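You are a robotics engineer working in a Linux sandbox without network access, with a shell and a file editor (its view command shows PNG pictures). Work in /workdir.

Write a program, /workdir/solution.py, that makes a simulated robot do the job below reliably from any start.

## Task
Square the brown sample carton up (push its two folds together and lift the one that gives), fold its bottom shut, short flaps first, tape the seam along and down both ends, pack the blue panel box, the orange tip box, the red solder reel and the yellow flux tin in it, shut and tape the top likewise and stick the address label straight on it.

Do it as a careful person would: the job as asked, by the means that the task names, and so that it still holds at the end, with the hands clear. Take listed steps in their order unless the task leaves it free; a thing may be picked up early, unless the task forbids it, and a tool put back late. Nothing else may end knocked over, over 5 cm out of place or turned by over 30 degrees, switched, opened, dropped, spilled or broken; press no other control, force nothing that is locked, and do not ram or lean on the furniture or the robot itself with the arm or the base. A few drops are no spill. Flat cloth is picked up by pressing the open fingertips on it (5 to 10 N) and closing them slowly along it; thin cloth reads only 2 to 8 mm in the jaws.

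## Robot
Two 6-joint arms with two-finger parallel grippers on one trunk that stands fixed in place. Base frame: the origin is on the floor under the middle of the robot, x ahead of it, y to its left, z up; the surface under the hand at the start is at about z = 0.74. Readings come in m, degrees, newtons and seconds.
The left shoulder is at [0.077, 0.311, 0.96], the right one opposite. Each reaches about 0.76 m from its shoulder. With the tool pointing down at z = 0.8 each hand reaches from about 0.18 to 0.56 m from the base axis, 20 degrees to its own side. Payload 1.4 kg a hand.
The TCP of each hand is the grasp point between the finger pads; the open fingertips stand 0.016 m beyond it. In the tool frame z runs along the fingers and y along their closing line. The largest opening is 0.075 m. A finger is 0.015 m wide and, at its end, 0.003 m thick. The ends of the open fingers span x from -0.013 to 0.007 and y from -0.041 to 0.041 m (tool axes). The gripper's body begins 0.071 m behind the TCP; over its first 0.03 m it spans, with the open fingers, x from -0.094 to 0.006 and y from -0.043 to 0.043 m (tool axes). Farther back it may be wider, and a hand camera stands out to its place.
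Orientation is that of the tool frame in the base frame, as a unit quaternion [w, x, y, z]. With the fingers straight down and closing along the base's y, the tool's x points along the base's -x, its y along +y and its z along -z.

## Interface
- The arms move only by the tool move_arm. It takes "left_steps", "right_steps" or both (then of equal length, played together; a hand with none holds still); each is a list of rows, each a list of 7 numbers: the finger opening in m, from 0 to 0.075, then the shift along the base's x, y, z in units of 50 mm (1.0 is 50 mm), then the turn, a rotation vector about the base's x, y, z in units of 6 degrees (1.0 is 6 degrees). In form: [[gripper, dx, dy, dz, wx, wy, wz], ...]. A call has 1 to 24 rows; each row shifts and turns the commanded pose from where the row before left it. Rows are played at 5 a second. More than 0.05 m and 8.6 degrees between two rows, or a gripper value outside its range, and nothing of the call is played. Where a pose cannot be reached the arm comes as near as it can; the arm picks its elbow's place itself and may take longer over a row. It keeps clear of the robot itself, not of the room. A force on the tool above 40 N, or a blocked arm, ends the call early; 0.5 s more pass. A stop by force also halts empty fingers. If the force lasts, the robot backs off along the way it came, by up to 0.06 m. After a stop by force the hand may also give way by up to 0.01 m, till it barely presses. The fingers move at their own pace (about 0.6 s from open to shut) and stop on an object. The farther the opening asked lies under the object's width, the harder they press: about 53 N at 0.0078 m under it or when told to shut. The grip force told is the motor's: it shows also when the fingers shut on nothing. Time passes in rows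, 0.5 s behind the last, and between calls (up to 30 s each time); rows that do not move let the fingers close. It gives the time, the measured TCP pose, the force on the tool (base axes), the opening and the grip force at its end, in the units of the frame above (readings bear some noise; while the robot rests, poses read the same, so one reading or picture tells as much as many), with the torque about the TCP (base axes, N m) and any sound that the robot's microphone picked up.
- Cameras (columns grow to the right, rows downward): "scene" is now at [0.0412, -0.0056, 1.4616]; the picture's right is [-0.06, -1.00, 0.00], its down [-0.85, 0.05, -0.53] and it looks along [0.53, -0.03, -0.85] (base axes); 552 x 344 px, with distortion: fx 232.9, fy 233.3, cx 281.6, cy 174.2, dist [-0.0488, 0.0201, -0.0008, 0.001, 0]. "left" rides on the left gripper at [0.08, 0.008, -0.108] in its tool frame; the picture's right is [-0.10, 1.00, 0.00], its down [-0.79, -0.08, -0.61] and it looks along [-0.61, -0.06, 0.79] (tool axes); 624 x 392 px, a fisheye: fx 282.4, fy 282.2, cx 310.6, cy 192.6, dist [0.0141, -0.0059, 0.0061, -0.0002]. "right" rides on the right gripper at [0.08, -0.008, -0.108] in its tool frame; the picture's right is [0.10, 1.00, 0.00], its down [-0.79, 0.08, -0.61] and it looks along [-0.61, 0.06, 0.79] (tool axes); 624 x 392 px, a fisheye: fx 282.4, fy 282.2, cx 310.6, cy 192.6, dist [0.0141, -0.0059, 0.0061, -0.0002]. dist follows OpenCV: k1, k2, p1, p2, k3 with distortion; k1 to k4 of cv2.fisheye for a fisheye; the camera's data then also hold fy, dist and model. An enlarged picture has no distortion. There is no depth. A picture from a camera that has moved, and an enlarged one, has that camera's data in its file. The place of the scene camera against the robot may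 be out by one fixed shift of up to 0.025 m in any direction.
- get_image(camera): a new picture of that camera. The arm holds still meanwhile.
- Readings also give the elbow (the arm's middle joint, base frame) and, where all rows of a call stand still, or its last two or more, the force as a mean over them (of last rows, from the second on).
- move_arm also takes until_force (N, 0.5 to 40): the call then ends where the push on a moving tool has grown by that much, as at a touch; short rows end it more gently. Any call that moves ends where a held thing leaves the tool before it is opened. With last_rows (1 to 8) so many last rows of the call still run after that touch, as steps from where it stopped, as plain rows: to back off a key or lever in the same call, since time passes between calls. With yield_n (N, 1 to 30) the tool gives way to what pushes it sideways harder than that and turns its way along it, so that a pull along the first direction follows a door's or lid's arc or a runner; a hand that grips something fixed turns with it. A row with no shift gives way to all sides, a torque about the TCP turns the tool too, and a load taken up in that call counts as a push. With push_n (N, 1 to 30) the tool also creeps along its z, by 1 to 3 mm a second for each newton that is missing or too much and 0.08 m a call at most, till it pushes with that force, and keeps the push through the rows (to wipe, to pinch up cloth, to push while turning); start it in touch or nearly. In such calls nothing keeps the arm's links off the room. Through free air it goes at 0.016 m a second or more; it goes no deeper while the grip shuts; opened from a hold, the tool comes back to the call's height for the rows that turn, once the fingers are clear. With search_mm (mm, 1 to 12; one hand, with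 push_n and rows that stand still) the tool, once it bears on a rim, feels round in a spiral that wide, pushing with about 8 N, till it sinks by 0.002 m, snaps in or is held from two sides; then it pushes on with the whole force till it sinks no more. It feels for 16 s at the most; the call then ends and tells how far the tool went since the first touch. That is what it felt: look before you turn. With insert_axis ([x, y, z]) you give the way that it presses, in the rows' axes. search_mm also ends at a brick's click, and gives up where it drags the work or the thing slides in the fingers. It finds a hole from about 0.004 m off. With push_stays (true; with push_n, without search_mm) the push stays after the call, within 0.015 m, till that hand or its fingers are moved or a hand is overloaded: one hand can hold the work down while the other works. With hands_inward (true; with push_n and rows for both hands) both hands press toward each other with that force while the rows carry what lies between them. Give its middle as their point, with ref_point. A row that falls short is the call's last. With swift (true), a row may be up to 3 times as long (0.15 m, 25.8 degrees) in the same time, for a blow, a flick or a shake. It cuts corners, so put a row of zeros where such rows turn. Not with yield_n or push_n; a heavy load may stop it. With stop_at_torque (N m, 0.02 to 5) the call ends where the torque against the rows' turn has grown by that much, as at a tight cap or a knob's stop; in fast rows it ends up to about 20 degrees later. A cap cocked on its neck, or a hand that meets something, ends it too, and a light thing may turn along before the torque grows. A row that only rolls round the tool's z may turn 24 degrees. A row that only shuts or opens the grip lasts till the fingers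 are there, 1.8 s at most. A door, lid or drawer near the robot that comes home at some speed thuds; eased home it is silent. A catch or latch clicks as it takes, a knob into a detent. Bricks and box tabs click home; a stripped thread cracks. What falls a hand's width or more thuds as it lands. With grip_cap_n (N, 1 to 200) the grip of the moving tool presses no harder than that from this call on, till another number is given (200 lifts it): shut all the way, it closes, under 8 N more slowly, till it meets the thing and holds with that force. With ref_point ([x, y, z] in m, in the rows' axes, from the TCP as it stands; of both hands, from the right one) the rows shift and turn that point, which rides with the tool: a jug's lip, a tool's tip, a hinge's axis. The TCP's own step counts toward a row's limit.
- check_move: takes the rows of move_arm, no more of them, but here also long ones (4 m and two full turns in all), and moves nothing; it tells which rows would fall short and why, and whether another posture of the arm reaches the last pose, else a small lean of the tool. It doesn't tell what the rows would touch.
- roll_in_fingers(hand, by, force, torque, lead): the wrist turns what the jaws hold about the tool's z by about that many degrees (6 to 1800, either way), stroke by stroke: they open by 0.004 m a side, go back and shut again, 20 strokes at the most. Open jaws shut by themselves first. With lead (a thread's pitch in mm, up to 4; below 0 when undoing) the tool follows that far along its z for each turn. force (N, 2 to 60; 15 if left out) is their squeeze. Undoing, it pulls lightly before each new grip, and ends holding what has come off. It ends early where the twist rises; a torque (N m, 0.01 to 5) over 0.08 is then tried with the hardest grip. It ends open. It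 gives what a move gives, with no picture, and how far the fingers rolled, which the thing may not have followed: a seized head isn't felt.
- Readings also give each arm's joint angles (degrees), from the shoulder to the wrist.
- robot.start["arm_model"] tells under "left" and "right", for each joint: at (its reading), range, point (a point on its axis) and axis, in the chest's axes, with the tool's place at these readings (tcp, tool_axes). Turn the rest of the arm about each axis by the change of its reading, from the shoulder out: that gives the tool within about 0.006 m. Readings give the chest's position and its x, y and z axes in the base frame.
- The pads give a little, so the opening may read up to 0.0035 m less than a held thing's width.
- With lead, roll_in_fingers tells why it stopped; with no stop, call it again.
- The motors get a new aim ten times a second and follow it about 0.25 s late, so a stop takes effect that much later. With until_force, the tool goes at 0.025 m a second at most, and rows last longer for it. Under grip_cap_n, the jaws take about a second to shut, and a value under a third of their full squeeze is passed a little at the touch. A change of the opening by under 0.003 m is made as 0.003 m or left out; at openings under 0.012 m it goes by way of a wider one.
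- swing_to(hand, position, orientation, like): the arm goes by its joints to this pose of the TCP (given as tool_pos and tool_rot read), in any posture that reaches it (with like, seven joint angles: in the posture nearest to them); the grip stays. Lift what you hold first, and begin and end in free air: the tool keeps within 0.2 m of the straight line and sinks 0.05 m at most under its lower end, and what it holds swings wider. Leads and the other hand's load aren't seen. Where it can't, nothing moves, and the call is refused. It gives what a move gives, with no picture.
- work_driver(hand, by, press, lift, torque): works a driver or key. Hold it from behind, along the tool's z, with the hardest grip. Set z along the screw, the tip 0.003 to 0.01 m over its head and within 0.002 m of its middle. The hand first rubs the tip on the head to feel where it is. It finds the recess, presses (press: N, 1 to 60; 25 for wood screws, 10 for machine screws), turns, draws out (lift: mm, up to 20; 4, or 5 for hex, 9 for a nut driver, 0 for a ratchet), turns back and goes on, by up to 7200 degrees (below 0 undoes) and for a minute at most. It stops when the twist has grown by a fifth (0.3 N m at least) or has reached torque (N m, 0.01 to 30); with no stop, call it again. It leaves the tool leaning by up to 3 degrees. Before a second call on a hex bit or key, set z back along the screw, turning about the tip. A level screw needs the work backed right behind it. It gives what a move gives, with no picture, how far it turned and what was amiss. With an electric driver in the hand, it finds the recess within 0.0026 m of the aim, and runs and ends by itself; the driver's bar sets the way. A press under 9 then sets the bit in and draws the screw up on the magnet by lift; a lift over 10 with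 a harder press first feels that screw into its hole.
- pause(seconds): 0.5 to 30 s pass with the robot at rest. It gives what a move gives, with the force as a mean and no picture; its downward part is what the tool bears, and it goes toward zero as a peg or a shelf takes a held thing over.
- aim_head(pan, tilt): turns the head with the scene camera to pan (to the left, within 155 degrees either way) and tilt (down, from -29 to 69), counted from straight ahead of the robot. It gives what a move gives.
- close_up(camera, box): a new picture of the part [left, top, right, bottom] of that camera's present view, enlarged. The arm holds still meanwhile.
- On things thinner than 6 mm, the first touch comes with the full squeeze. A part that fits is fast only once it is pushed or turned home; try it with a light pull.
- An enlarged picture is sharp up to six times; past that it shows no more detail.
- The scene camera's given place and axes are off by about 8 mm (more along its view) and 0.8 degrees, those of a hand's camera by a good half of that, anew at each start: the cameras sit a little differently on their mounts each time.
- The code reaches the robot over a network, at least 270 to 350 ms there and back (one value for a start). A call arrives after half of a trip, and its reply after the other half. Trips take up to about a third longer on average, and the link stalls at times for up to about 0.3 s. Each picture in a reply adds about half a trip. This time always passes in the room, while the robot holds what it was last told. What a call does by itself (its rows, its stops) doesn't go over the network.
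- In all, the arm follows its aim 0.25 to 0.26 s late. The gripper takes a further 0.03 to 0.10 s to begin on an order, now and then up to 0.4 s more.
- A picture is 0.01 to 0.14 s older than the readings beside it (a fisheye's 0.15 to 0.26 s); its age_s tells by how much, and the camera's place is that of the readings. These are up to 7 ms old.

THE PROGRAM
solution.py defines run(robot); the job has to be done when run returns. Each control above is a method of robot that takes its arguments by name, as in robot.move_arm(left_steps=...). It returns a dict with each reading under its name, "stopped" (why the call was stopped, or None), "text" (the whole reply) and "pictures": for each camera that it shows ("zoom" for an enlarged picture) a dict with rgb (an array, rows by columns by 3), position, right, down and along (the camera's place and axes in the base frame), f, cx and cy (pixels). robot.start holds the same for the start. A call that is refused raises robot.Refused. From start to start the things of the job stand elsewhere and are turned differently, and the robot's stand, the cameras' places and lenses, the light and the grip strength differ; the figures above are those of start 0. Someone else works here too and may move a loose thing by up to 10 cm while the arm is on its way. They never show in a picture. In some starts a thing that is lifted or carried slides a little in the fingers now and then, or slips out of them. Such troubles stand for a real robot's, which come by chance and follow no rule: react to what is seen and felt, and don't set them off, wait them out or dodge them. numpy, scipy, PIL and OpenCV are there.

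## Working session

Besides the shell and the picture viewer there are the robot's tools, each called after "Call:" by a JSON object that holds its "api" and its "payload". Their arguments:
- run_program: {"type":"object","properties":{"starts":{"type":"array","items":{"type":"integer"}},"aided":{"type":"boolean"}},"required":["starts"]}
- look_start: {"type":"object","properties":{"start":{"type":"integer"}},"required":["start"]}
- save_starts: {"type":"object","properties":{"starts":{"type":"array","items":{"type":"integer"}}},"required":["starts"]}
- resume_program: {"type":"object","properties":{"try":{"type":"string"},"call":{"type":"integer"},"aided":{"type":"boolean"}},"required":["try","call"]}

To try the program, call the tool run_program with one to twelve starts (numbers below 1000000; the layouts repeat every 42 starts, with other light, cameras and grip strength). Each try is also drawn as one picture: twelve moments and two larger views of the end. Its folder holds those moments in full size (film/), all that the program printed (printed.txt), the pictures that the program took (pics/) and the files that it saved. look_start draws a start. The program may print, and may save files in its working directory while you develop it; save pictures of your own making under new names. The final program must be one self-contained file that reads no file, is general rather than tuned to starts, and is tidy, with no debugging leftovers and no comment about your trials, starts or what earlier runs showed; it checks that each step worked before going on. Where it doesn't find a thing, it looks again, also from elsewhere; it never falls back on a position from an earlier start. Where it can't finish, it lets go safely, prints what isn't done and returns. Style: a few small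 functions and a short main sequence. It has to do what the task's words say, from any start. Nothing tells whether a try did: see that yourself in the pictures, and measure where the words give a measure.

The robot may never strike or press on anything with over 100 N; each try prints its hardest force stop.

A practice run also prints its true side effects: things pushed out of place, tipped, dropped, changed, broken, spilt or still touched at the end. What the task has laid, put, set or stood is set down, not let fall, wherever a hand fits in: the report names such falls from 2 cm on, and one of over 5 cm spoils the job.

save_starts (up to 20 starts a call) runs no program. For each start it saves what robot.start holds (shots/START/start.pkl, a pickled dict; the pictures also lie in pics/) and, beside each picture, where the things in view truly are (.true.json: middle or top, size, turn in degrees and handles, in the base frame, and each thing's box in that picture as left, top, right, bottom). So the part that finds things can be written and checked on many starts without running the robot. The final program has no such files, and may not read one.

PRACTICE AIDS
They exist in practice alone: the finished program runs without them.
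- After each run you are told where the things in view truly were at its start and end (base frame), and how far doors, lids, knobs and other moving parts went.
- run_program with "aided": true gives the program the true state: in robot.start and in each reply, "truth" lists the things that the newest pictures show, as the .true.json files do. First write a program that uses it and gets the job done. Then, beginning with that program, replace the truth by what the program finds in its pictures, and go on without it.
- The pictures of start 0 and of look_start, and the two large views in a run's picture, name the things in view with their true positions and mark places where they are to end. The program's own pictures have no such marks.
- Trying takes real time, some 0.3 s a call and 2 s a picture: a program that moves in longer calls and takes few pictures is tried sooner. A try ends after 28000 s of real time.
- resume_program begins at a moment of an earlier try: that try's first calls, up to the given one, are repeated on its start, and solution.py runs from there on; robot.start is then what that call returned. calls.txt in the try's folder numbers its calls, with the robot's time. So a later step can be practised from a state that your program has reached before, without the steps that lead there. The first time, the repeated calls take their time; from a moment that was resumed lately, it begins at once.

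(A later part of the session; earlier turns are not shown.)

```bash
cd /workdir; cat src/a_geom.py src/b_arms.py
```

```text
"""Squares up, tapes, packs and labels the sample carton with two arms.

Lengths are in metres and angles in degrees, in the robot's base frame.
"""
from contextlib import suppress
from itertools import product
from typing import NamedTuple

import cv2
import numpy as np
from scipy.optimize import least_squares
from scipy.stats import theilslopes


# ---------------------------------------------------------------- geometry

X, Y, Z = np.eye(3)
NONE = np.zeros(3)
SIDE = {'left': 1, 'right': -1}
OTHER = {'left': 'right', 'right': 'left'}
TABLE = .74


class Trouble(Exception):
    """A step could not be done."""


def vec(*values):
    return np.array(values, float)


def norm(v):
    return float(np.linalg.norm(v))


def unit(v):
    return v / norm(v)


def sin(angle):
    return np.sin(np.radians(angle))


def cos(angle):
    return np.cos(np.radians(angle))


def wrap(angle, period=360):
    return (angle + period / 2) % period - period / 2


def heading(angle):
    return vec(cos(angle), sin(angle), 0)


def angle_of(x, y):
    return np.degrees(np.arctan2(y, x))


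def rot(axis, angle):
    return cv2.Rodrigues(unit(axis) * np.radians(angle))[0]


def rotvec(matrix):
    return cv2.Rodrigues(np.ascontiguousarray(matrix))[0].ravel()


def from_quaternion(q):
    return cv2.Rodrigues(2 * np.arctan2(norm(q[1:]), q[0]) * unit(vec(*q[1:]) + 1e-12))[0]


def to_quaternion(matrix):
    turn = rotvec(matrix) + 1e-12
    return [float(np.cos(norm(turn) / 2)), *map(float, unit(turn) * np.sin(norm(turn) / 2))]


def frame(z, x):
    """Axes with this z, and an x as near to the given one as can be."""
    z = unit(z)
    x = unit(x - z * (x @ z))
    return np.column_stack([x, np.cross(z, x), z])


def leaning(x, tilt=0, toward=None, lean=0):
    """A tool that points down, its camera on side x; the tip is tilted away from x, and leant toward a side."""
    axes = rot(np.cross(Z, x), tilt) @ frame(-Z, x)
    return axes if toward is None else rot(np.cross(toward, Z), lean) @ axes


class Box(NamedTuple):
    middle: np.ndarray
    half: np.ndarray
    axes: np.ndarray = np.eye(3)

    def corners(self):
        signs = np.array([[i, j, k] for i in (-1, 1) for j in (-1, 1) for k in (-1, 1)])
        return self.middle + (signs * self.half) @ self.axes.T

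    def gap(self, balls):
        """Distance from the box of each ball (x, y, z, radius); below 0 where they overlap."""
        out = np.abs((balls[..., :3] - self.middle) @ self.axes) - self.half
        return np.linalg.norm(np.maximum(out, 0), axis=-1) + np.minimum(out.max(-1), 0) - balls[..., 3]


def beads(a, b, radius, count):
    return np.c_[np.linspace(a, b, count), np.broadcast_to(radius, count)]


def placed(balls, origin, axes):
    centres = np.einsum('...ij,nj->...ni', axes, balls[:, :3]) + origin[..., None, :]
    return np.concatenate([centres, np.broadcast_to(balls[:, 3:], (*centres.shape[:-1], 1))], -1)


# ---------------------------------------------------------------- the arms' build

LOW = vec(-148, -88, 16, -88, 2, -118)
HIGH = vec(173, 118, 175, 88, 178, 118)
STIFFNESS = vec(80, 80, 80, 10, 10, 10)         # N m per radian
FRICTION = vec(1, 1, 1, .15, .15, .15)          # N m
TIP = vec(0, 0, .016)                           # the fingertips, in the tool's frame
TRUNK = [Box(vec(0, 0, .8), vec(.155, .43, .105)), Box(vec(0, 0, 1.25), vec(.05, .05, .35))]


class Aim(NamedTuple):
    """Where a point that rides with the tool is to be, the force that it is to press with, and the drag to expect."""
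    point: np.ndarray
    axes: np.ndarray
    grip: float = 0.
    at: np.ndarray = TIP
    push: np.ndarray = NONE
    drag: np.ndarray = NONE

    @property
    def tcp(self):
        return self.point - self.axes @ self.at

    def moved(self, shift):
        return self._replace(point=self.point + shift)

    def pressing(self, push, drag=NONE):
        return self._replace(push=push, drag=drag)

    def opened(self, grip):
        return self._replace(grip=grip)


class Hold(NamedTuple):
    """The TCP and the tool's axes in the frame of a gripped thing."""
    tcp: np.ndarray
    axes: np.ndarray

    def aim(self, point, axes, at, grip=0.):
        """Puts the thing's own point `at` on the point, with the thing turned to these axes."""
        return Aim(point, axes @ self.axes, grip, (at - self.tcp) @ self.axes)

    def load(self, balls):
        return placed(balls, -self.tcp @ self.axes, self.axes.T)


def touching(point, axes, toward):
    """Shut fingertips with that corner on the point which is foremost in this direction."""
    return Aim(point, axes, 0., TIP + vec(.007, .003, 0) * np.clip(3 * toward @ axes, -1, 1))


def outward(hand, point):
    """The level direction from the hand's shoulder to the point."""
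    return unit((point - vec(.06, .3 * SIDE[hand], 0)) * vec(1, 1, 0))


def spin(axis, angles):
    """Rotations about the axis with this index, for an array of angles."""
    i, j = (axis + 1) % 3, (axis + 2) % 3
    out = np.zeros((*np.shape(angles), 3, 3))
    out[..., axis, axis] = 1
    out[..., i, i] = out[..., j, j] = cos(angles)
    out[..., j, i] = sin(angles)
    out[..., i, j] = -out[..., j, i]
    return out


def forward(hand, q):
    """TCP, tool axes, and the points that outline the links, at joint angles q."""
    s = SIDE[hand]
    axes = spin(2, -s * q[..., 0])
    shoulder = vec(.06, .3 * s, .96) + .02 * axes[..., 0]
    axes = axes @ spin(1, q[..., 1])
    elbow = shoulder + .264 * axes[..., 2]
    fore = axes @ spin(1, q[..., 2] - 90)
    pitch = elbow + fore @ vec(.245, 0, .06)
    axes = fore @ spin(1, q[..., 3])
    wrist = pitch + .074 * axes[..., 0]
    outline = shoulder, elbow, elbow + .05 * fore[..., 2], pitch, wrist, wrist + .04 * axes[..., 2]
    axes = axes @ spin(2, s * (q[..., 4] - 90)) @ spin(0, -s * q[..., 5])
    return wrist + axes @ vec(.1663, 0, -.044), axes @ np.array([Z, Y, -X]), outline


def inverse(hand, tcp, axes):
    """Joint angles for poses, whether in their range or not; the arm is stretched where it is too far."""
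    s = SIDE[hand]
    wrist = tcp - axes @ vec(.044, 0, .1663) - vec(.06, .3 * s, .96)
    yaw = angle_of(wrist[..., 0], wrist[..., 1])
    axes = spin(2, -yaw) @ axes
    side = np.degrees(np.arcsin(np.clip(axes[..., 1, 2], -1, 1)))
    pitch = wrap(angle_of(axes[..., 0, 2], -axes[..., 2, 2]) - 90) + 90
    rest = spin(2, -side) @ spin(1, -pitch) @ axes
    roll = angle_of(rest[..., 1, 1], rest[..., 2, 1])
    out, up = np.hypot(wrist[..., 0], wrist[..., 1]) - .02 - .074 * cos(pitch), wrist[..., 2] + .074 * sin(pitch)
    reach = np.hypot(out, up)
    bend = np.arccos(np.clip((.264 ** 2 + reach ** 2 - .245 ** 2 - .06 ** 2) / (.528 * reach), -1, 1))
    upper = angle_of(up, out) - np.degrees(bend)
    lower = angle_of(out - .264 * sin(upper), .264 * cos(upper) - up) + angle_of(.245, .06)
    return np.stack([-s * yaw, upper, wrap(lower - upper) + 90, wrap(pitch - lower), 90 + s * side, -s * roll], -1)


def joints(hand, aim):
    return inverse(hand, aim.tcp, aim.axes)


def jacobian(hand, q, at):
    tcp, axes, _ = forward(hand, q + np.vstack([np.zeros(6), .01 * np.eye(6)]))
    points = tcp + axes @ at
    turns = (axes[1:] @ axes[0].T)[:, (2, 0, 1), (1, 2, 0)]
    return np.c_[points[1:] - points[0], turns].T / np.radians(.01)


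def hand_balls(width):
    """The gripper and its camera as balls, in the tool's frame."""
    parts = [beads((-.044, 0, -.11), (-.044, 0, -.166), .04, 3), beads((0, 0, -.135), (.07, 0, -.128), .01, 4),
             vec(.091, 0, -.122, .02)]
    thick = np.linspace(.003, .013, 7)
    for s in (1, -1):
        y = s * width / 2
        parts += [beads((.004, y + s * .002, .013), (-.005, y + s * .013, -.06), thick, 7),
                  beads((-.005, y + s * .002, .013), (-.08, y + s * .013, -.06), thick, 7),
                  beads((-.012, s * .025, -.088), (-.076, s * .025, -.088), .02, 4)]
    return np.vstack(parts)


def arm_balls(hand, q, tool_balls):
    """An arm with the balls that ride on its tool, at joint angles q."""
    tcp, axes, (shoulder, elbow, crook, pitch, wrist, motor) = forward(hand, q)
    centres = np.concatenate([np.linspace(shoulder, elbow, 6, axis=-2)[..., 2:, :],
                              np.linspace(crook, pitch, 7, axis=-2), np.stack([wrist, motor], -2)], -2)
    links = np.concatenate([centres, np.full((*centres.shape[:-1], 1), .046)], -1)
    return np.concatenate([links, placed(tool_balls, tcp, axes)], -2)


def comfort(hand, aims, obstacles, load=None):
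    """For each aim, 1 where the arm has ample room there and in its joints, and about 0 where it has none."""
    q = inverse(hand, np.array([aim.tcp for aim in aims]), np.array([aim.axes for aim in aims]))
    tool = hand_balls(aims[0].grip)
    need = np.minimum(.2 * (TIP[2] - tool[:, 2]), .022)
    if load is not None:
        tool, need = np.vstack([tool, load]), np.r_[need, np.full(len(load), .012)]
    balls = arm_balls(hand, q, tool)
    need = np.r_[np.full(balls.shape[1] - len(need), .03), need]
    room = np.min([(box.gap(balls) + .004) / (need + .004) for box in obstacles + TRUNK], (0, 2))
    return np.minimum(np.minimum(room, 1), np.minimum(q - LOW, HIGH - q).min(-1) / 14)


def easiest(hand, way, obstacles, *ranges, load=None):
    """The style for which way(hand, *style), a list of aims, is most comfortable, and its score.

    A style has one value from each range, whose first values are preferred.
    """
    styles = list(product(*ranges))
    aims = [aim for style in styles for aim in way(hand, *style)]
    scores = comfort(hand, aims, obstacles, load).reshape(len(styles), -1).min(1)
    scores -= .03 * np.sum(list(product(*(range(len(values)) for values in ranges))), 1)
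    return styles[scores.argmax()], scores.max()


def either(way, obstacles, *ranges, hands=SIDE, load=None):
    """The easiest way of any one hand as stages ({hand: aim}), and its score."""
    best = {hand: easiest(hand, way, obstacles, *ranges, load=load) for hand in hands}
    hand = max(best, key=lambda hand: best[hand][1])
    return [{hand: aim} for aim in way(hand, *best[hand][0])], best[hand][1]


def together(way, obstacles, *ranges):
    """The easiest ways of both hands as stages ({hand: aim}), the worse score, and their styles."""
    styles, scores = zip(*(easiest(hand, way, obstacles, *ranges) for hand in SIDE))
    ways = [way(hand, *style) for hand, style in zip(SIDE, styles)]
    return [dict(zip(SIDE, aims)) for aims in zip(*ways)], min(scores), dict(zip(SIDE, styles))


# ---------------------------------------------------------------- moving the arms

MOST_LEAD = vec(7, 7, 7, 25, 25, 12)
MOST_LAG = .105                                         # farther behind its command, an arm counts as blocked


class Arms:
    """Moves the soft arms: by checked ways through free air, and with feedback where they touch."""

    def __init__(self, robot):
        self.robot = robot
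        self.reading = robot.start
        self.sent = {hand: (*self.pose(hand), min(.075, self.width(hand))) for hand in SIDE}
        self.lead = {hand: np.zeros(6) for hand in SIDE}       # how far the joints' commands run ahead
        self.aim = {}
        self.load = {}                                         # balls of what a hand holds
        self.unsure = set()                                    # hands whose commanded pose a stop has changed
        self.sounds = ''
        self.random = np.random.default_rng(0)

    def call(self, name, **arguments):
        reply = getattr(self.robot, name)(**arguments)
        if 't' in reply:
            self.reading = reply
            self.sounds += ''.join(line for line in reply['text'].split('\n') if line.startswith('heard'))
        return reply

    def pose(self, hand):
        return vec(*self.reading[hand + '_tool_pos']), from_quaternion(self.reading[hand + '_tool_rot'])

    def point(self, hand, at=TIP):
        tcp, axes = self.pose(hand)
        return tcp + axes @ at

    def width(self, hand):
        return self.reading[hand + '_gripper_width']

    def play(self, paths, step, **options):
        """Runs each hand through its list of (tcp, axes, opening); False if that was cut short."""
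        rows, poses = {hand: [] for hand in paths}, {hand: [] for hand in paths}
        last = {hand: self.sent[hand] for hand in paths}
        for stage in zip(*paths.values()):
            stage = dict(zip(paths, stage))
            moves = {hand: (to[0] - last[hand][0], rotvec(to[1] @ last[hand][1].T)) for hand, to in stage.items()}
            count = max(max(norm(shift), norm(turn) * .3) for shift, turn in moves.values()) // step + 1
            for hand, (shift, turn) in moves.items():
                tcp, axes, grip = last[hand]
                for part in np.arange(1, count + 1) / count:
                    opening = float(np.clip(grip + part * (stage[hand][2] - grip), 0, .075))
                    rows[hand].append([opening, *map(float, np.r_[shift / .05, np.degrees(turn) / 6] / count)])
                    poses[hand].append((tcp + part * shift, cv2.Rodrigues(part * turn)[0] @ axes, opening))
            last = stage
        for first in range(0, len(rows[hand]), 24):
            reply = self.call('move_arm', **{h + '_steps': rows[h][first:first + 24] for h in paths}, **options)
            stopped = reply['stopped'] or 'out of reach' in reply['text']
            for hand in paths:
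                end = poses[hand][:first + 24][-1]
                self.sent[hand] = (*self.pose(hand), end[2]) if stopped else end
            if stopped:
                self.unsure |= set(paths)
                return False
        return True

    def command(self, hand, aim):
        """The pose to ask for so that the hand comes to its aim and presses there."""
        q = joints(hand, aim)
        jac = jacobian(hand, q, aim.at)[:3]
        strain = jac.T @ (aim.push + aim.drag) / STIFFNESS
        strain = np.degrees(strain) / max(1, norm(jac @ strain) / MOST_LAG)
        return (*forward(hand, np.clip(q + self.lead[hand] + strain, LOW + .5, HIGH - .5))[:2], aim.grip)

    def glide(self, *stages, step=.015, **options):
        """Straight from one stage ({hand: aim}) to the next, without feedback."""
        self.aim.update(stages[-1])
        return self.play({hand: [self.command(hand, stage[hand]) for stage in stages] for hand in stages[0]},
                         step, **options)

    def correct(self, hand, aim, limit):
        """Adds to the lead what the hand lags behind its aim, except along its push. Returns that lag."""
        tcp, axes = self.pose(hand)
        lag = shift = aim.point - tcp - axes @ aim.at
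        jac = jacobian(hand, joints(hand, aim), aim.at)
        if aim.push.any():
            along = unit(aim.push)
            spring = along @ np.linalg.inv(jac[:3] / STIFFNESS @ jac[:3].T)
            shift = lag - along * (spring @ lag) / (spring @ along)
            lag = lag - along * (lag @ along)
        lead = self.lead[hand] + .8 * np.degrees(np.linalg.solve(jac, np.r_[shift, rotvec(aim.axes @ axes.T)]))
        force = np.linalg.lstsq(jac[:3].T / FRICTION[:, None], STIFFNESS * np.radians(lead) / FRICTION, rcond=None)[0]
        self.lead[hand] = lead / max(1, norm(force) / limit, *np.abs(lead) / MOST_LEAD)
        return norm(lag)

    def follow(self, *stages, within=.004, limit=14, tries=3, step=.012, most=1.):
        """From stage to stage with feedback, straining by `limit` newtons at most.

        False as soon as a hand is stopped, or stays farther than `most` from its aim.
        """
        for stage in stages:
            for _ in range(tries):
                if not self.glide(stage, step=step):
                    return False
                lag = max(self.correct(hand, aim, limit) for hand, aim in stage.items())
                if lag < within:
                    break
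            if lag > most:
                return False
        return True

    def feel(self, hand, aim):
        """Presses at the aim, and returns the shift along the push from there to where the hand comes to rest."""
        if not self.follow({hand: aim}, within=.003, limit=9, tries=1):
            raise Trouble('the %s arm was stopped' % hand)
        return unit(aim.push) * ((self.point(hand, aim.at) - aim.point) @ unit(aim.push))

    def shove(self, hand, aim, shift):
        """Pushes on from the aim, harder while nothing gives, till the hand has made this shift."""
        aim, along = aim.moved(self.feel(hand, aim)), unit(shift)
        push, gone = aim.push, 0.
        while gone < norm(shift) - .004 and norm(push) < 19:
            if not self.glide({hand: aim.moved((gone + .008) * along).pressing(push)}):
                break
            before, gone = gone, (self.point(hand, aim.at) - aim.point) @ along
            push = push + 1.5 * unit(push) * (gone - before < .004)

    def grip(self, hand, width, **options):
        self.aim[hand] = self.aim[hand].opened(width)
        self.play({hand: [(*self.sent[hand][:2], width)]}, 1, **options)

    def let_go(self, hand, width, back=.06):
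        """Eases off where the hand is, opens it, and draws it back along its fingers."""
        tcp, axes = self.pose(hand)
        self.lead[hand] = np.zeros(6)
        self.glide({hand: Aim(tcp, axes, self.aim[hand].grip, NONE)})
        self.grip(hand, width)
        self.glide({hand: self.aim[hand].moved(-back * axes[:, 2])})

    def withdraw(self, *hands, back=.09):
        """Eases off and draws the hands back along their fingers, all at once."""
        here = {hand: Aim(*self.pose(hand), self.aim[hand].grip, NONE) for hand in hands}
        self.lead.update({hand: np.zeros(6) for hand in hands})
        self.glide(here, {hand: aim.moved(-back * aim.axes[:, 2]) for hand, aim in here.items()})

    def stroke(self, *stages, step=.008):
        """Glides through the stages, and draws back if that is cut short."""
        done = self.glide(*stages, step=step)
        if not done:
            self.withdraw(*stages[0])
        return done

    def wait(self, seconds):
        self.call('pause', seconds=seconds)

    def tool_balls(self, hand, width):
        return np.vstack([hand_balls(width), *([self.load[hand]] if hand in self.load else [])])

    def apart(self, hand, q, width):
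        """The gap to the other arm, at each of the joint angles q."""
        other = OTHER[hand]
        balls = arm_balls(hand, q, self.tool_balls(hand, width))[..., None, :]
        still = arm_balls(other, inverse(other, *self.pose(other)), self.tool_balls(other, self.width(other)))
        return (np.linalg.norm(balls[..., :3] - still[:, :3], axis=-1) - balls[..., 3] - still[:, 3]).min((-1, -2))

    def clearance(self, hand, q, width, obstacles):
        """The least gap to the obstacles, the trunk and the other arm, at each of the joint angles q."""
        balls = arm_balls(hand, q, self.tool_balls(hand, width))
        return np.min([self.apart(hand, q, width), *(box.gap(balls).min(-1) for box in obstacles + TRUNK)], 0)

    def plan(self, hand, aim, obstacles):
        """A short way in joint angles that keeps off everything, or None."""
        start, goal = inverse(hand, *self.pose(hand)), joints(hand, aim)
        width = max(aim.grip, self.width(hand))
        ends = self.clearance(hand, np.array([start, goal]), width, obstacles) - .004

        def route(vias):
            nodes = [start, *vias, goal]
            return np.vstack([np.linspace(a, b, int(np.abs((b - a) * vec(1, 1, 1, .6, .6, .4)).max() / 2.5) + 2)[1:]
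                              for a, b in zip(nodes, nodes[1:])])

        def free(way, margin):
            run = np.linalg.norm(np.diff(forward(hand, way)[0], axis=0, prepend=self.pose(hand)[0][None]), axis=1).cumsum()
            need = np.minimum(margin, np.minimum(ends[0] + run / 6, ends[1] + (run[-1] - run) / 6))
            return all((self.clearance(hand, way[part], width, obstacles) > need[part]).all()
                       for part in (slice(2, None, 5), slice(None)))

        if free(route([]), .035):
            return route([])
        for margin, spread in ((.035, 12), (.03, 25), (.015, 15), (.015, 40)):
            tries = [np.clip(start + np.outer(np.sort(self.random.random(count)), goal - start)
                             + self.random.normal(0, spread, (count, 6)) - vec(0, spread / 2, 0, 0, 0, 0),
                             LOW + 5, HIGH - 5) for count in (1, 2) * 100]
            for way in sorted(map(route, tries), key=len):
                if free(way, margin):
                    return way
        return None

    def travel(self, hand, aim, obstacles):
        """Takes one hand through free air to its aim."""
        for _ in range(3):
            way = self.plan(hand, aim, obstacles)
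            if way is None:
                raise Trouble('no free way for the %s arm' % hand)
            self.lead[hand], self.aim[hand] = np.zeros(6), aim
            tcps, axes, _ = forward(hand, np.clip(way[::-2][::-1], LOW + .5, HIGH - .5))
            if self.play({hand: [(*pose, aim.grip) for pose in zip(tcps, axes)]}, .04):
                return self.settle(hand)
        raise Trouble('the %s arm was stopped on its way' % hand)

    def settle(self, hand):
        """After a stop, tells the robot afresh which pose is commanded."""
        if hand in self.unsure:
            tcp, axes, _ = self.sent[hand]
            try:
                self.call('swing_to', hand=hand, position=list(map(float, tcp)), orientation=to_quaternion(axes),
                          like=self.reading[hand + '_joint angles'])
                self.unsure.discard(hand)
            except self.robot.Refused:
                pass
```

```bash
cd /workdir; cat src/d_things.py src/h_flaps.py src/m_main.py
```

```text
# ---------------------------------------------------------------- the things

LENGTH, WIDTH, HEIGHT, FLAP = .227, .157, .1, .075      # the carton's outside
BOTTOM_UP, UPRIGHT = .171, .1                           # the height of its upper creases
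CARTON, GUN, FEEDER = 'carton', 'tape gun', 'label feeder'


class Spot(NamedTuple):
    """Where a thing stands on the table, how it is turned, and how far the carton's creases are bent."""
    x: float
    y: float
    yaw: float
    bend: float = 0.

    @property
    def axes(self):
        return spin(2, self.yaw)

    def at(self, x=0., y=0., z=0.):
        return vec(self.x, self.y, TABLE) + self.axes @ vec(x, y, z)

    def shifted(self, x=0., y=0., turn=0.):
        return Spot(*self.at(x, y)[:2], self.yaw + turn, self.bend)

    def toward(self, other, part):
        return Spot(*(vec(*self) + part * (vec(*other) - self)))

    def apart(self, other):
        """How far a point a hand's width from the middle is from its place in the other spot."""
        return norm(self.at() - other.at()) + .1 * abs(np.radians(self.yaw - other.yaw))

    def box(self, x, y, z):
        """The box over these three ranges of the thing's own axes."""
        low, high = np.transpose([x, y, z])
        return Box(self.at(*(low + high) / 2), (high - low) / 2, self.axes)

    def block(self, length, width, height):
        return self.box((-length / 2, length / 2), (-width / 2, width / 2), (0, height))

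    def drum(self, radius, heights, x=0., y=0.):
        rim = spin(2, np.arange(0, 360, 20))[..., 0] * radius
        return np.vstack([self.at(x, y, z) + rim for z in heights])


class Item(NamedTuple):
    colour: str
    size: tuple
    period: int             # the turn after which it looks the same; 0 if it is round
    bends = ()              # bends to try, from the least to the most, if it has creases

    def boxes(self, spot):
        return [spot.block(*self.size)]

    def looks(self, spot):
        solid = spot.block(*self.size).corners() if self.period else spot.drum(self.size[0] / 2, (0, self.size[2]))
        return [(self.colour, [solid])]


class Reel(Item):
    """Its winding mirrors what is around it, so only the upper flange has colours to go by."""

    def looks(self, spot):
        radius, top = self.size[0] / 2, self.size[2]
        return [('white', [spot.drum(.018, [top])]), (self.colour, [spot.drum(radius, [top])]), ('', [spot.drum(radius, (0, top))])]


class Gun(NamedTuple):
    """x runs from the handle to the roller. It lies on its side, unless a fall has left it rolled about x."""
    roll: int = 0
    colour, size, period, bends = 'red', (.3, .125, .055), 360, ()

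    def pose(self, spot):
        """Where the gun's own origin and axes are."""
        pitch, height = {90: (-6.7, .046), -90: (-20.6, .049)}.get(self.roll, (0, .029))
        axes = spot.axes @ spin(1, pitch) @ spin(0, self.roll)
        return spot.at(z=height) - .029 * axes[:, 2], axes

    def boxes(self, spot):
        origin, axes = self.pose(spot)
        return [Box(origin + axes @ np.mean(ranges, 1), np.ptp(ranges, 1) / 2, axes) for ranges in (
            ((-.154, -.02), (-.03, -.004), (0, .045)), ((-.018, .092), (-.035, .05), (0, .058)),
            ((-.005, .08), (-.048, .063), (0, .058)), ((.08, .154), (-.063, -.02), (0, .055)))]

    def looks(self, spot):
        origin, axes = self.pose(spot)
        own, front = Spot(0, 0, 0), axes[:, 2] @ (1.46 * Z - origin) > 0
        band = np.array([own.at(x, y, z) for x, y in ((.13, -.0555), (.086, .032)) for z in (.005, .053)])
        plate = np.array([own.at(x, y) for x, y in ((-.035, -.035), (-.035, .024), (.064, .028), (.141, -.042))])
        parts = [
            ('white grey', [plate] * (not front)),
            ('red', [own.box((-.1535, -.03), (-.028, -.006), (.014, .044)).corners(), own.drum(.034, (.055 * front,), .037, .0075)]),
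            ('dark', [own.drum(.0125, (.054 * front,), .141, -.05)]),
            ('tape orange', [own.drum(.055, (.005, .053), .037, .0075), own.drum(.0125, (.005, .053), .141, -.05), band])]
        return [(colours, [origin + (solid - own.at()) @ axes.T for solid in solids]) for colours, solids in parts]


class Feeder(NamedTuple):
    """The label hangs over its edge toward -y."""
    loaded: bool = True
    colour, size, period, bends = 'dark', (.12, .118, .075), 360, ()

    def boxes(self, spot):
        return [spot.block(*self.size), spot.box((-.031, .031), (-.083, 0), (.07, .076))]

    def looks(self, spot):
        return [('white', [spot.box((-.031, .031), (-.083, .017), (.074, .075)).corners()])] * self.loaded + [
            ('dark', [spot.box((-.059, .059), (-.05, .059), (0, .075)).corners()])]


class Flat:
    """The carton as it comes; the fold that gives is toward +x, and the bottom flaps are toward -y."""
    colour, size, period, bends = 'card', (.372, .246, .008), 180, ()

    def boxes(self, spot):
        return [spot.block(*self.size)]

    def looks(self, spot):
        return [('card', [spot.block(*self.size).corners()])]


class Tube:
    """The opened carton on its side; bend is the angle of its short walls to the table."""
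    colour, size, period, bends = 'card', (.33, .246, .157), 180, (2, 45, 90, 120)

    def boxes(self, spot):
        shift, height = .152 * cos(spot.bend), .152 * sin(spot.bend) + .005
        return [spot.box((part * shift - .114 + min(0, shift / 3), part * shift + .114 + max(0, shift / 3)),
                         (-.123, .123), (part * height, (part + 1 / 3) * height)) for part in (0, 1 / 3, 2 / 3)]

    def looks(self, spot):
        floor = spot.block(LENGTH, .246, .004 + .004 * cos(spot.bend)).corners()
        return [('card', [np.vstack([floor, floor + spot.axes @ vec(cos(spot.bend), 0, sin(spot.bend)) * .153])])]


class Sleeve:
    """The opened carton on its end, with no flap folded; bend is the angle between its walls."""
    colour, size, period, bends, rim = 'card', (.3, .2, .246), 180, (25, 60, 90, 125), BOTTOM_UP

    def boxes(self, spot):
        short, long = spot.shifted(turn=spot.bend), spot
        return [Box(spot.at(z=.123) + s * apart * across.axes[:, 0], vec(half, .002, .123), wall.axes)
                for wall, half, across, apart in ((short, WIDTH / 2, long, .112), (long, LENGTH / 2, short, .0765))
                for s in (1, -1)]

    def looks(self, spot):
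        return [(self.colour, [box.corners() for box in self.boxes(spot)])]


class Standing(NamedTuple):
    """The squared carton, x along its seam; bend is how far the pair of flaps being worked on is folded in."""
    rim: float              # the height of the upper creases
    pair: str
    colour, size, period, bends = 'card tape', (.3, .2, .24), 180, (-60, 0, 50, 95)

    def boxes(self, spot):
        short, long = (spot.bend, 0) if self.pair == 'short' else (90, spot.bend)
        flaps = []
        for turn, half, across, angle in ((0, .112, .072, short), (180, .112, .072, short),
                                          (90, .0765, .11, long), (270, .0765, .11, long)):
            axes = spin(2, spot.yaw + turn) @ spin(1, -angle)
            flaps.append(Box(spot.shifted(turn=turn).at(half, 0, self.rim) + axes[:, 2] * FLAP / 2,
                             vec(.002, across, FLAP / 2), axes))
        return [spot.block(LENGTH, WIDTH, self.rim), *flaps]

    def looks(self, spot):
        return [(self.colour, [box.corners() for box in self.boxes(spot)])]


def leaning_board(spot, *half):
    """A slab that leans back from the spot, toward its +x, as the instruction board does."""
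    axes = spot.axes @ spin(1, 22)
    return Box(spot.at() + axes @ vec(half[0], 0, half[2]), vec(*half), axes)


def board_looks(place):
    spot = Spot(*place)
    return [('white grey card tape', [leaning_board(spot, 0, .21, .045).corners()]),
            ('table', [spot.box((-.05, .1), (-.28, .28), (0, 0)).corners()])]


ITEMS = {'blue panel box': Item('blue sheen', (.08, .046, .038), 180),
         'orange tip box': Item('orange tape', (.1, .032, .024), 180),
         'red solder reel': Reel('red pink', (.052, .052, .032), 0),
         'yellow flux tin': Item('yellow', (.048, .048, .03), 0)}


# ---------------------------------------------------------------- folding the flaps

def facing(spot, hand):
    """The spot, turned by right angles till its x points to this hand's side."""
    return spot._replace(yaw=90 * SIDE[hand] + wrap(spot.yaw, 90))


def balanced(bench, stages):
    """The empty sleeve slides toward the flap that gives more easily, so the finger there goes lower, and the other higher."""
    def seen():
        view = bench.close_on(CARTON, spot)
        return view.fit(lambda shift: [(Sleeve.colour, [near_wall + shift * Y])], [[0]], np.array([[.002]]))[0]

    spot = bench.spots[CARTON]
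    near_wall = spot.box((-LENGTH / 2, LENGTH / 2), (-WIDTH / 2, -WIDTH / 2), (0, .2)).corners()
    yield from stages[:3]
    centred = seen()
    for stage in stages[3:]:
        lever = stage['left'].point[2] - TABLE - Sleeve.rim
        slide = np.clip(seen() - centred, -.01, .01) * lever / .05 if lever > .01 else 0
        yield {hand: aim.moved(-(1.5 * SIDE[hand] * slide + .5 * abs(slide)) * Z) for hand, aim in stage.items()}


def fold(bench, yaw, plan):
    """Folds two opposite flaps at once, so that the carton stays put, and holds them till their creases have set."""
    arms, empty = bench.arms, isinstance(bench.kinds[CARTON], Sleeve)
    for _ in range(3):
        if empty:                                       # pushed at its ends, it folds flat unless it is square
            bring(bench, yaw, .05)
            true_up(bench)
        else:
            bring(bench, yaw, .018 if bench.spots[CARTON].bend > -15 else .08)
        *stages, last = bench.approach(CARTON, plan)
        done = all(arms.follow(stage, within=.006, tries=4, limit=16, most=.03)
                   for stage in (balanced(bench, stages) if empty else stages)) and arms.follow(last, limit=11, most=.022)
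        arms.wait(20 if done else .5)
        arms.withdraw(*SIDE, back=.11)
        if done:
            return
        bench.find(CARTON)
    raise Trouble('the flaps do not fold')


def splay(bench):
    """Bends the short flaps outward, to make room for the grippers."""
    def plan(spot):
        def way(hand, turn, tilt):
            def aim(angle, off=0.):
                flap = side.axes @ spin(1, angle)
                point = side.at(.112, 0, UPRIGHT) + flap @ vec(-.002 - off, 0, .055)
                return touching(point, leaning(heading(side.yaw + SIDE[hand] * turn), tilt), flap[:, 0])
            side = facing(spot, hand)
            return [aim(0, .025).moved(.05 * Z), aim(0, .025), *map(aim, range(0, 81, 10))]
        return together(way, bench.obstacles(CARTON), (0, 12, 24), (20, 28))[0]

    fold(bench, -90, plan)
    bench.spots[CARTON] = bench.spots[CARTON]._replace(bend=-45)
    bench.find(CARTON)


def fold_short(bench):
    """Folds the short flaps far in, so that they spring back to about level."""
    def plan(spot):
        def way(hand, turn):
            def aim(angle, off=0.):
                flap, radius = side.axes @ spin(1, -angle), np.interp(angle, (15, 75, 110), (.054, .05, .058))
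                point = flap @ vec(.002 + off, 0, radius) if angle > 0 else FLAP * flap[:, 2] + side.axes @ vec(.002 + off, 0, -.021)
                axes = leaning(heading(side.yaw + SIDE[hand] * turn), min(42, 168 - angle))
                return touching(side.at(.112, 0, unfolded.rim) + point, axes, -flap[:, 0])
            side = facing(spot, hand)
            angles = [0, *range(10, 40, 5), *range(40, 151, 10)] if empty else range(-60 * (spot.bend < -15), 141, 10)
            return [aim(angles[0], .025).moved(.05 * Z), aim(angles[0], .025), *map(aim, angles)]
        return together(way, bench.obstacles(CARTON) + unfolded.boxes(spot)[-2:], (0, 12, 24))[0]

    unfolded = bench.kinds[CARTON]
    empty = isinstance(unfolded, Sleeve)
    for _ in range(3):
        fold(bench, -90, plan)
        spot = bench.spots[CARTON]
        bench.kinds[CARTON], bench.spots[CARTON] = Standing(unfolded.rim, 'long'), spot._replace(bend=0)
        with suppress(Trouble):
            if bench.misfit(CARTON, bench.find(CARTON)) < .1:
                return
        bench.kinds[CARTON], bench.spots[CARTON] = unfolded, bench.spots[CARTON]._replace(bend=90 * empty)
        bench.find(CARTON)
    raise Trouble('the short flaps do not stay folded')


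def fold_long(bench):
    """Each hand's upper finger folds a long flap; the lower one meets the wall, so that neither flap gets far ahead."""
    def plan(spot):
        def way(hand, tilt):
            def aim(gap, up, lean=54):
                axes = rot(out, -SIDE[hand] * tilt) @ leaning(SIDE[hand] * side.axes[:, 1], 0, -out, lean)
                return Aim(side.at(WIDTH / 2 + gap - .066 * cos(lean), 0, bench.kinds[CARTON].rim + up), axes, .066,
                           TIP + vec(-.003, .033 * np.sign(axes[2, 1]), 0))
            side = facing(spot, hand)
            out = side.axes[:, 0]
            return [aim(.07, .1), aim(.064, .053), *(aim(*place) for place in np.linspace((.039, .055), (.011, .049), 5)),
                    *(aim(.004, *place) for place in np.linspace((.044, 54), (.003, 42), 6)), aim(.004, .003, 42).pressing(-5 * Z)]
        return together(way, bench.obstacles(CARTON), (0, 15, -15, 30))[0]

    fold(bench, 0, plan)
    bench.spots[CARTON] = bench.spots[CARTON]._replace(bend=52)
    bench.find(CARTON)


# ---------------------------------------------------------------- the job

def make_room(bench):
    bench.gun_home, bench.gun_rest = bench.spots[GUN], gun_rest(bench)
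    move_gun(bench, bench.gun_rest)
    bench.park()
    clear_behind(bench)
    bench.find(CARTON)


def return_gun(bench):
    """Lays the gun as near to where it was as the hand gets, and drags it the rest of the way."""
    goals = [bench.gun_home._replace(x=bench.gun_home.x + out) for out in np.arange(0, .1, .01)]
    move_gun(bench, next((goal for goal in goals if easiest_hold(bench, goal)[1] > .25), goals[-1]))
    for _ in range(3):
        if norm(shift := bench.gun_home.at() - bench.spots[GUN].at()) > .025:
            drag(bench, GUN, HUB, shift, 12)
    bench.park()


STEPS = [('make room', make_room), ('square the carton up', square_up), ('stand it bottom up', stand_up),
         ('fold the short bottom flaps', fold_short), ('fold the long bottom flaps', fold_long),
         ('tape the bottom', tape_seam), ('turn the carton over', turn_over), ('pack it', pack),
         ('fold the short top flaps', fold_short), ('fold the long top flaps', fold_long),
         ('tape the top', tape_seam), ('stick the label on', stick_label), ('put the tape gun back', return_gun)]


def give_up(bench):
    """Sets down what the hands hold, and takes them clear."""
    arms = bench.arms
    for hand in SIDE:
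        with suppress(Trouble, arms.robot.Refused):
            if arms.load.pop(hand, None) is not None:
                arms.glide({hand: Aim(*arms.pose(hand), 0., NONE).moved(-.25 * Z)}, until_force=8)
            arms.let_go(hand, .06)
    with suppress(Trouble, arms.robot.Refused):
        bench.park()


def run(robot):
    bench = Bench(Arms(robot))
    steps = [('calibrate the camera', Bench.calibrate), ('find all things', Bench.survey), *STEPS]
    for number, (_, step) in enumerate(steps):
        try:
            step(bench)
        except (Trouble, robot.Refused) as trouble:
            give_up(bench)
            print('Stopped because %s. Not done: %s.' % (trouble, ', '.join(what for what, _ in steps[number:])))
            return
    print('The carton is packed, taped and labelled.')
```

```bash
cd /workdir; cat src/i_gun.py src/j_tape.py
```

```text
# ---------------------------------------------------------------- handling the tape gun

ROLLER, HUB, BALANCE, GUN_WEIGHT = vec(.141, -.05, .029), vec(.037, .0075, .058), vec(.015, 0, .026), 4 * Z
GUN_BALLS = np.vstack([beads((-.14, -.017, .029), (-.02, -.017, .029), .018, 6),
                       beads((.09, -.03, .029), ROLLER, .026, 2),
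                       np.c_[vec(.037, .0075, .029) + .028 * spin(2, np.arange(0, 360, 60))[..., 0], np.full(6, .031)]])
TO_MOVE = [Hold(vec(x, -.017, .029), frame(vec(sin(slant), 0, -cos(slant)), -X))
           for x, slant in ((-.06, 18), (-.068, 8), (-.076, 0), (-.088, -10))]
TO_TAPE = Hold(vec(-.05, -.017, .025), frame(vec(sin(10), 0, -cos(10)), X))     # the wrist half a turn round


def over_gun(hold, spot, height, grip=0.):
    return hold.aim(spot.at(*BALANCE) + height * Z, spot.axes, BALANCE, grip)


def holds_gun(bench):
    return .016 < bench.arms.width('right') < .03


def gun_seen(bench, spot, hold):
    """The spot, shifted to where the right hand's camera sees the handle and, if it rides over it, the hub's edge."""
    view = bench.from_hand('right')
    (x, y, _), (on_hub, aside, _) = (((np.vstack([spot.at(), *view.blobs('red', TABLE + z)]) - spot.at()) @ spot.axes).T
                                     for z in (.04, .055))
    handle = y[(abs(x + .06) < .025) & (abs(y + .017) < .045)] + .017
    shift = np.median(handle) if len(handle) > 100 else 0
    hub = on_hub[(abs(on_hub) < .07) & (abs(aside - shift - .014) < .008)] - .003
    return spot.shifted(np.percentile(hub, 1) if hold is TO_TAPE and len(hub) > 100 else 0, shift)


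def find_fallen_gun(bench):
    """Looks for the gun in every way that it can lie."""
    def sightings():
        for patch in bench.wide().blobs('red', TABLE + .04, bench.hiding(GUN))[:3]:
            view = bench.close(np.median(patch, 0), .25)
            guesses = [Spot(*np.median(patch, 0)[:2], yaw).shifted(ahead) for yaw in range(0, 360, 15) for ahead in (-.037, .09)]
            guesses = [guess for guess in guesses if guess.x > bench.near and guess.y > bench.right]
            for roll in (0, 90, -90, 180):
                kind = bench.kinds[GUN] = Gun(roll)
                if spot := guesses and bench.match(GUN, view, guesses):
                    yield view.cover, kind, spot

    for _ in range(2):
        bench.park()
        if best := max(sightings(), default=None):
            _, bench.kinds[GUN], bench.spots[GUN] = best
            return
    raise Trouble('the tape gun is lost')


def take_gun(bench, hold):
    """Lifts the gun by its handle."""
    def over(spot, *heights):
        return [{'right': over_gun(hold, spot, height, .066)} for height in heights]

    arms = bench.arms
    for _ in range(4):
        arms.follow(*bench.approach(GUN, lambda spot: over(spot, .09, .05)), within=.003, limit=8)
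        seen = gun_seen(bench, bench.spots[GUN], hold)
        arms.follow(*over(seen, .045, 0), within=.004, limit=8, tries=2)
        arms.grip('right', 0)
        arms.wait(.5)
        if holds_gun(bench):
            del bench.spots[GUN]
            arms.load['right'] = hold.load(GUN_BALLS)
            arms.glide(*({'right': over_gun(hold, seen, up).pressing(NONE, GUN_WEIGHT)} for up in (.01, .09)), step=.01)
            return
        arms.let_go('right', .06)
    raise Trouble('the tape gun cannot be gripped')


def put_gun(bench, hold, spot):
    """Lays the gun down, or looks for it if it has slipped out on the way."""
    arms = bench.arms
    above, near = ({'right': over_gun(hold, spot, up).pressing(NONE, GUN_WEIGHT)} for up in (.1, .025))
    if holds_gun(bench):
        bench.go(above)
    if held := holds_gun(bench) and arms.follow(near):
        arms.glide({'right': over_gun(hold, spot, -.002)}, step=.005)
    arms.let_go('right', .06, .08)
    del arms.load['right']
    if held:
        bench.spots[GUN] = spot
        with suppress(Trouble):
            return bench.find(GUN)
    find_fallen_gun(bench)


def gun_rest(bench):
    """A free spot off to the right, where the gun lies so that the hand can take it either way round."""
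    def room(spot):
        balls = placed(GUN_BALLS, spot.at(), spot.axes)
        free = min(box.gap(balls).min() for box in bench.furniture[1:] + bench.things(GUN) + TRUNK)
        on_table = min(balls[4:, 0].min() - bench.near, balls[4:, 1].min() - bench.right) - .03
        aside = (np.linalg.norm((balls[:, :2] - (.42, 0)) * (.7, 1), axis=1) - balls[:, 3]).min()
        return min(free / .035, 1) + min(on_table / .02, 0) + 4 * min(aside, .34)

    def ease(spot):
        aims = [over_gun(hold, spot, up, .06) for hold in (TO_MOVE[1], TO_TAPE) for up in (0, .1)]
        return comfort('right', aims, bench.obstacles(GUN)).min()

    spots = [Spot(x, y, angle_of(x - .06, y + .3) + turn) for x in np.arange(.22, .56, .02)
             for y in np.arange(-.6, -.15, .025) for turn in (70, 85, 100, -70, -85, -100)]
    return max(sorted(spots, key=room)[-600:], key=lambda spot: room(spot) + 2 * min(ease(spot), .6))


def easiest_hold(bench, *spots):
    """The hold that suits the gun best at all these spots, and its score."""
    holds = [*TO_MOVE, TO_TAPE]
    scores = [comfort('right', [over_gun(hold, spot, up, .06) for spot in spots for up in (0, .09)],
                      bench.obstacles(GUN)).min().clip(max=.7) for hold in holds]
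    return holds[np.argmax(scores)], max(scores)


def topple_gun(bench):
    """A fingertip tips the gun from its edge onto its side."""
    def plan(spot):
        def way(hand, lean, turn):
            out, toward = outward(hand, spot.at()), -axes[:, 2]
            aim = touching(origin + axes @ HUB + .04 * Z, leaning(spin(2, turn) @ -out, 0, out, lean), toward)
            return [aim.moved(on * toward + up * Z) for on, up in ((-.025, .06), (-.025, 0), (.055, 0), (.055, .06))]
        origin, axes = bench.kinds[GUN].pose(spot)
        return either(way, bench.obstacles(GUN), (15, 30, 42, 54), (0, 45, -45))[0]

    near, *stages = bench.approach(GUN, plan)
    bench.arms.follow(near)
    bench.arms.stroke(*stages)
    find_fallen_gun(bench)


def flip_gun(bench):
    """Lets the upturned gun swing down from a light grip on its handle's end, and lays it down the right way up."""
    def arc(spot, side, camera, angles, grip=0.):
        axes = spot.axes @ frame(vec(sin(18), 0, -cos(18)), camera * X)
        return [Aim(spot.at(.14 - .27 * cos(angle), .017 * side, .029 + .3 * sin(angle)), axes, grip, NONE) for angle in angles]

    arms, spot = bench.arms, bench.spots.pop(GUN)
    (camera,), _ = easiest('right', lambda _, camera: arc(spot, 1, camera, (0, 90)), bench.obstacles(), (-1, 1))
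    above, *down = ({'right': aim} for aim in arc(spot, 1, camera, (20, 10, 0), .066))
    bench.go(above)
    arms.follow(*down, limit=8)
    arms.grip('right', 0, grip_cap_n=8)
    arms.wait(1.5)
    arms.glide(*({'right': aim} for aim in arc(spot, 1, camera, range(0, 91, 15))))
    arms.load['right'] = beads((0, 0, .04), (0, 0, .22), .06, 4)
    above, *down = ({'right': aim} for aim in arc(bench.gun_rest, -1, -camera, range(90, -1, -10)))
    bench.go(above)
    arms.glide(*down, step=.008)
    arms.let_go('right', .06)
    arms.grip('right', .06, grip_cap_n=200)
    del arms.load['right']
    find_fallen_gun(bench)


def move_gun(bench, goal):
    """Brings the gun to the goal, on its proper side, from wherever it lies."""
    for enough in np.linspace(.4, 0, 10):
        spot, roll = bench.spots[GUN], bench.kinds[GUN].roll
        if roll == 0 and spot.apart(goal._replace(yaw=spot.yaw + wrap(goal.yaw - spot.yaw))) < .04:
            return
        if abs(roll) == 90:
            topple_gun(bench)
        elif easiest_hold(bench, spot)[1] < enough:
            by_trunk = spot.at(-.09)[0] < .33 and spot.y < -.2
            drag(bench, GUN, HUB * (1, cos(roll), 1), .045 * X if by_trunk else .08 * unit(vec(.4, -.33, TABLE) - spot.at()), 12)
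        elif roll:
            flip_gun(bench)
        else:
            end = goal if easiest_hold(bench, spot, goal)[1] > 0 else bench.gun_rest
            hold = easiest_hold(bench, spot, end)[0]
            take_gun(bench, hold)
            put_gun(bench, hold, end)
    raise Trouble('the tape gun does not come to its place')


# ---------------------------------------------------------------- taping

def on_top(bench, spot, x=0., y=0., z=0.):
    return spot.at(x, y, bench.kinds[CARTON].rim + .0035 + z)


def holding_shut(bench, spot):
    """The left fingers, astride the seam toward its left end, close both long flaps and hold them down."""
    def way(hand, tilt):
        def aim(angle):
            width = np.clip(2 * (.0765 - .056 * sin(angle) + .003 * cos(angle)), .058, .075)    # well clear of the seam
            return Aim(on_top(bench, spot, -.078, 0, .056 * cos(angle)), leaning(-spot.axes[:, 0], tilt), width, TIP + .006 * X)
        return [aim(45).moved(.06 * Z), aim(45).moved(.01 * Z),
                *(aim(angle).pressing(NONE, -5 * Z) for angle in (55, 65, 75, 85)), aim(90).pressing(-12 * Z)]
    return either(way, bench.obstacles(CARTON), (42, 34, 26), hands=['left'])[0]


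def rolling(bench, spot, x, z, push=NONE):
    """The gun upright, its roller at this place over the seam."""
    axes = spot.axes @ np.column_stack([-Z, X, -Y])
    return TO_TAPE.aim(on_top(bench, spot, x, 0, z), axes, ROLLER).pressing(spot.axes @ push, GUN_WEIGHT)


def roller_error(bench):
    """The level shift from where the scene camera sees the held gun's roller to where the arm reads it."""
    arms = bench.arms
    roller, axes = arms.point('right', arms.aim['right'].at), arms.pose('right')[1] @ TO_TAPE.axes.T
    view, parts = bench.close(roller + .04 * Z, .12), Gun().looks(Spot(0, 0, 0))

    def looks(values):
        turned = rot(roller - view.origin, values[2]) @ axes
        return [(colours, [roller - vec(*values[:2], 0) + (solid - TABLE * Z - ROLLER) @ turned.T for solid in solids])
                for colours, solids in parts]

    guesses = list(product(np.linspace(-.045, .045, 7), np.linspace(-.045, .045, 7), [0]))
    values = view.fit(looks, guesses, np.array([(.002, 0, 0), (0, .002, 0), (0, 0, 1), (0, .002, 1), (0, .002, -1)]))
    if norm(values[:2]) > .07:
        raise Trouble('the tape gun has shifted in the hand')
    return vec(*values[:2], 0)


def roll_tape(bench, spot):
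    """Rolls tape up the right end wall and along the seam to past its middle."""
    arms, error = bench.arms, np.zeros(3)

    def roll(x, z, push=NONE):
        if not holds_gun(bench):
            raise Trouble('the tape gun slipped out')
        aim = rolling(bench, spot, x, z, push).moved(error)
        if push.any():
            felt = arms.feel('right', aim)
            error[:] += felt
            if felt[2] < -.014:
                raise Trouble('the roller slid off the carton')
        elif not arms.follow({'right': aim}, within=.003, limit=9, tries=4):
            raise Trouble('the tape gun was stopped')

    roll(.19, .01)
    error += roller_error(bench)
    roll(.16, -.02)
    for press in (6, 8, 9):
        roll(.15, -.055)
        arms.sounds = ''
        for part in (.3, .6):
            roll(.126, -.055, -part * press * X)
        for z in (-.055, -.055, -.045, -.035, -.025, -.015, -.008):
            roll(.126, z, -press * X)
        roll(.126, -.008, -X)
        if 'rip' in arms.sounds:
            break
    else:
        raise Trouble('the tape does not stick')
    roll(.128, .022)
    roll(.095, .022)
    for press in (2, 4):
        roll(.095, .0125, -press * Z)
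    with suppress(Trouble):                             # the left hand may be in the way toward the end
        for x in np.linspace(.095, -.022, 8):
            roll(x, .0125, -6 * Z)


def lay_strip(bench):
    """One strip of tape while the left hand holds the flaps shut; whether the gun rolled all the way."""
    arms, rolled = bench.arms, False
    bring(bench, -40)
    bench.park('left')
    take_gun(bench, TO_TAPE)
    try:
        bench.approach(CARTON, lambda spot: [{'right': rolling(bench, spot, .195, .04)}])
        if not holds_gun(bench):
            raise Trouble('the tape gun slipped out')
        arms.follow(*bench.approach(CARTON, lambda spot: holding_shut(bench, spot)), limit=12, tries=2)
        bench.spots[CARTON] = bench.spots[CARTON]._replace(bend=90)
        roll_tape(bench, bench.find(CARTON))
        rolled = True
    except Trouble as trouble:
        print('Taping once more, as %s.' % trouble)
    here = arms.aim['right']._replace(point=arms.point('right', arms.aim['right'].at), push=NONE)
    arms.lead['right'] = np.zeros(6)
    arms.glide(*({'right': here.moved(up * Z + .007 * bench.spots[CARTON].axes[:, 0])} for up in (.04, .135)))   # parts the tape
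    arms.withdraw('left')
    put_gun(bench, TO_TAPE, bench.gun_rest)
    move_gun(bench, bench.gun_rest)
    bench.park()
    bench.find(CARTON)
    return rolled


def taped(bench):
    """Whether the seam differs in hue from the card beside it, all along its +x half."""
    spot = bench.spots[CARTON]
    view = bench.close_on(CARTON, spot)
    for x in np.linspace(0, .1, 6):
        card, *tape = (view.hue_at([on_top(bench, spot, x, y) for y in places]) for places in ((-.05, .05), [-.011], [.011]))
        if min(norm(hue - card) for hue in tape) < .1:
            return False
    return True


def tape_seam(bench):
    """Two strips, each from an end wall to past the middle."""
    for turn in (0, -180):
        bench.spots[CARTON] = bench.spots[CARTON].shifted(turn=turn)
        for _ in range(4):
            if lay_strip(bench) and taped(bench):
                break
            if bench.spots[CARTON].bend < 45:
                fold_long(bench)
        else:
            raise Trouble('the seam is not taped')
```

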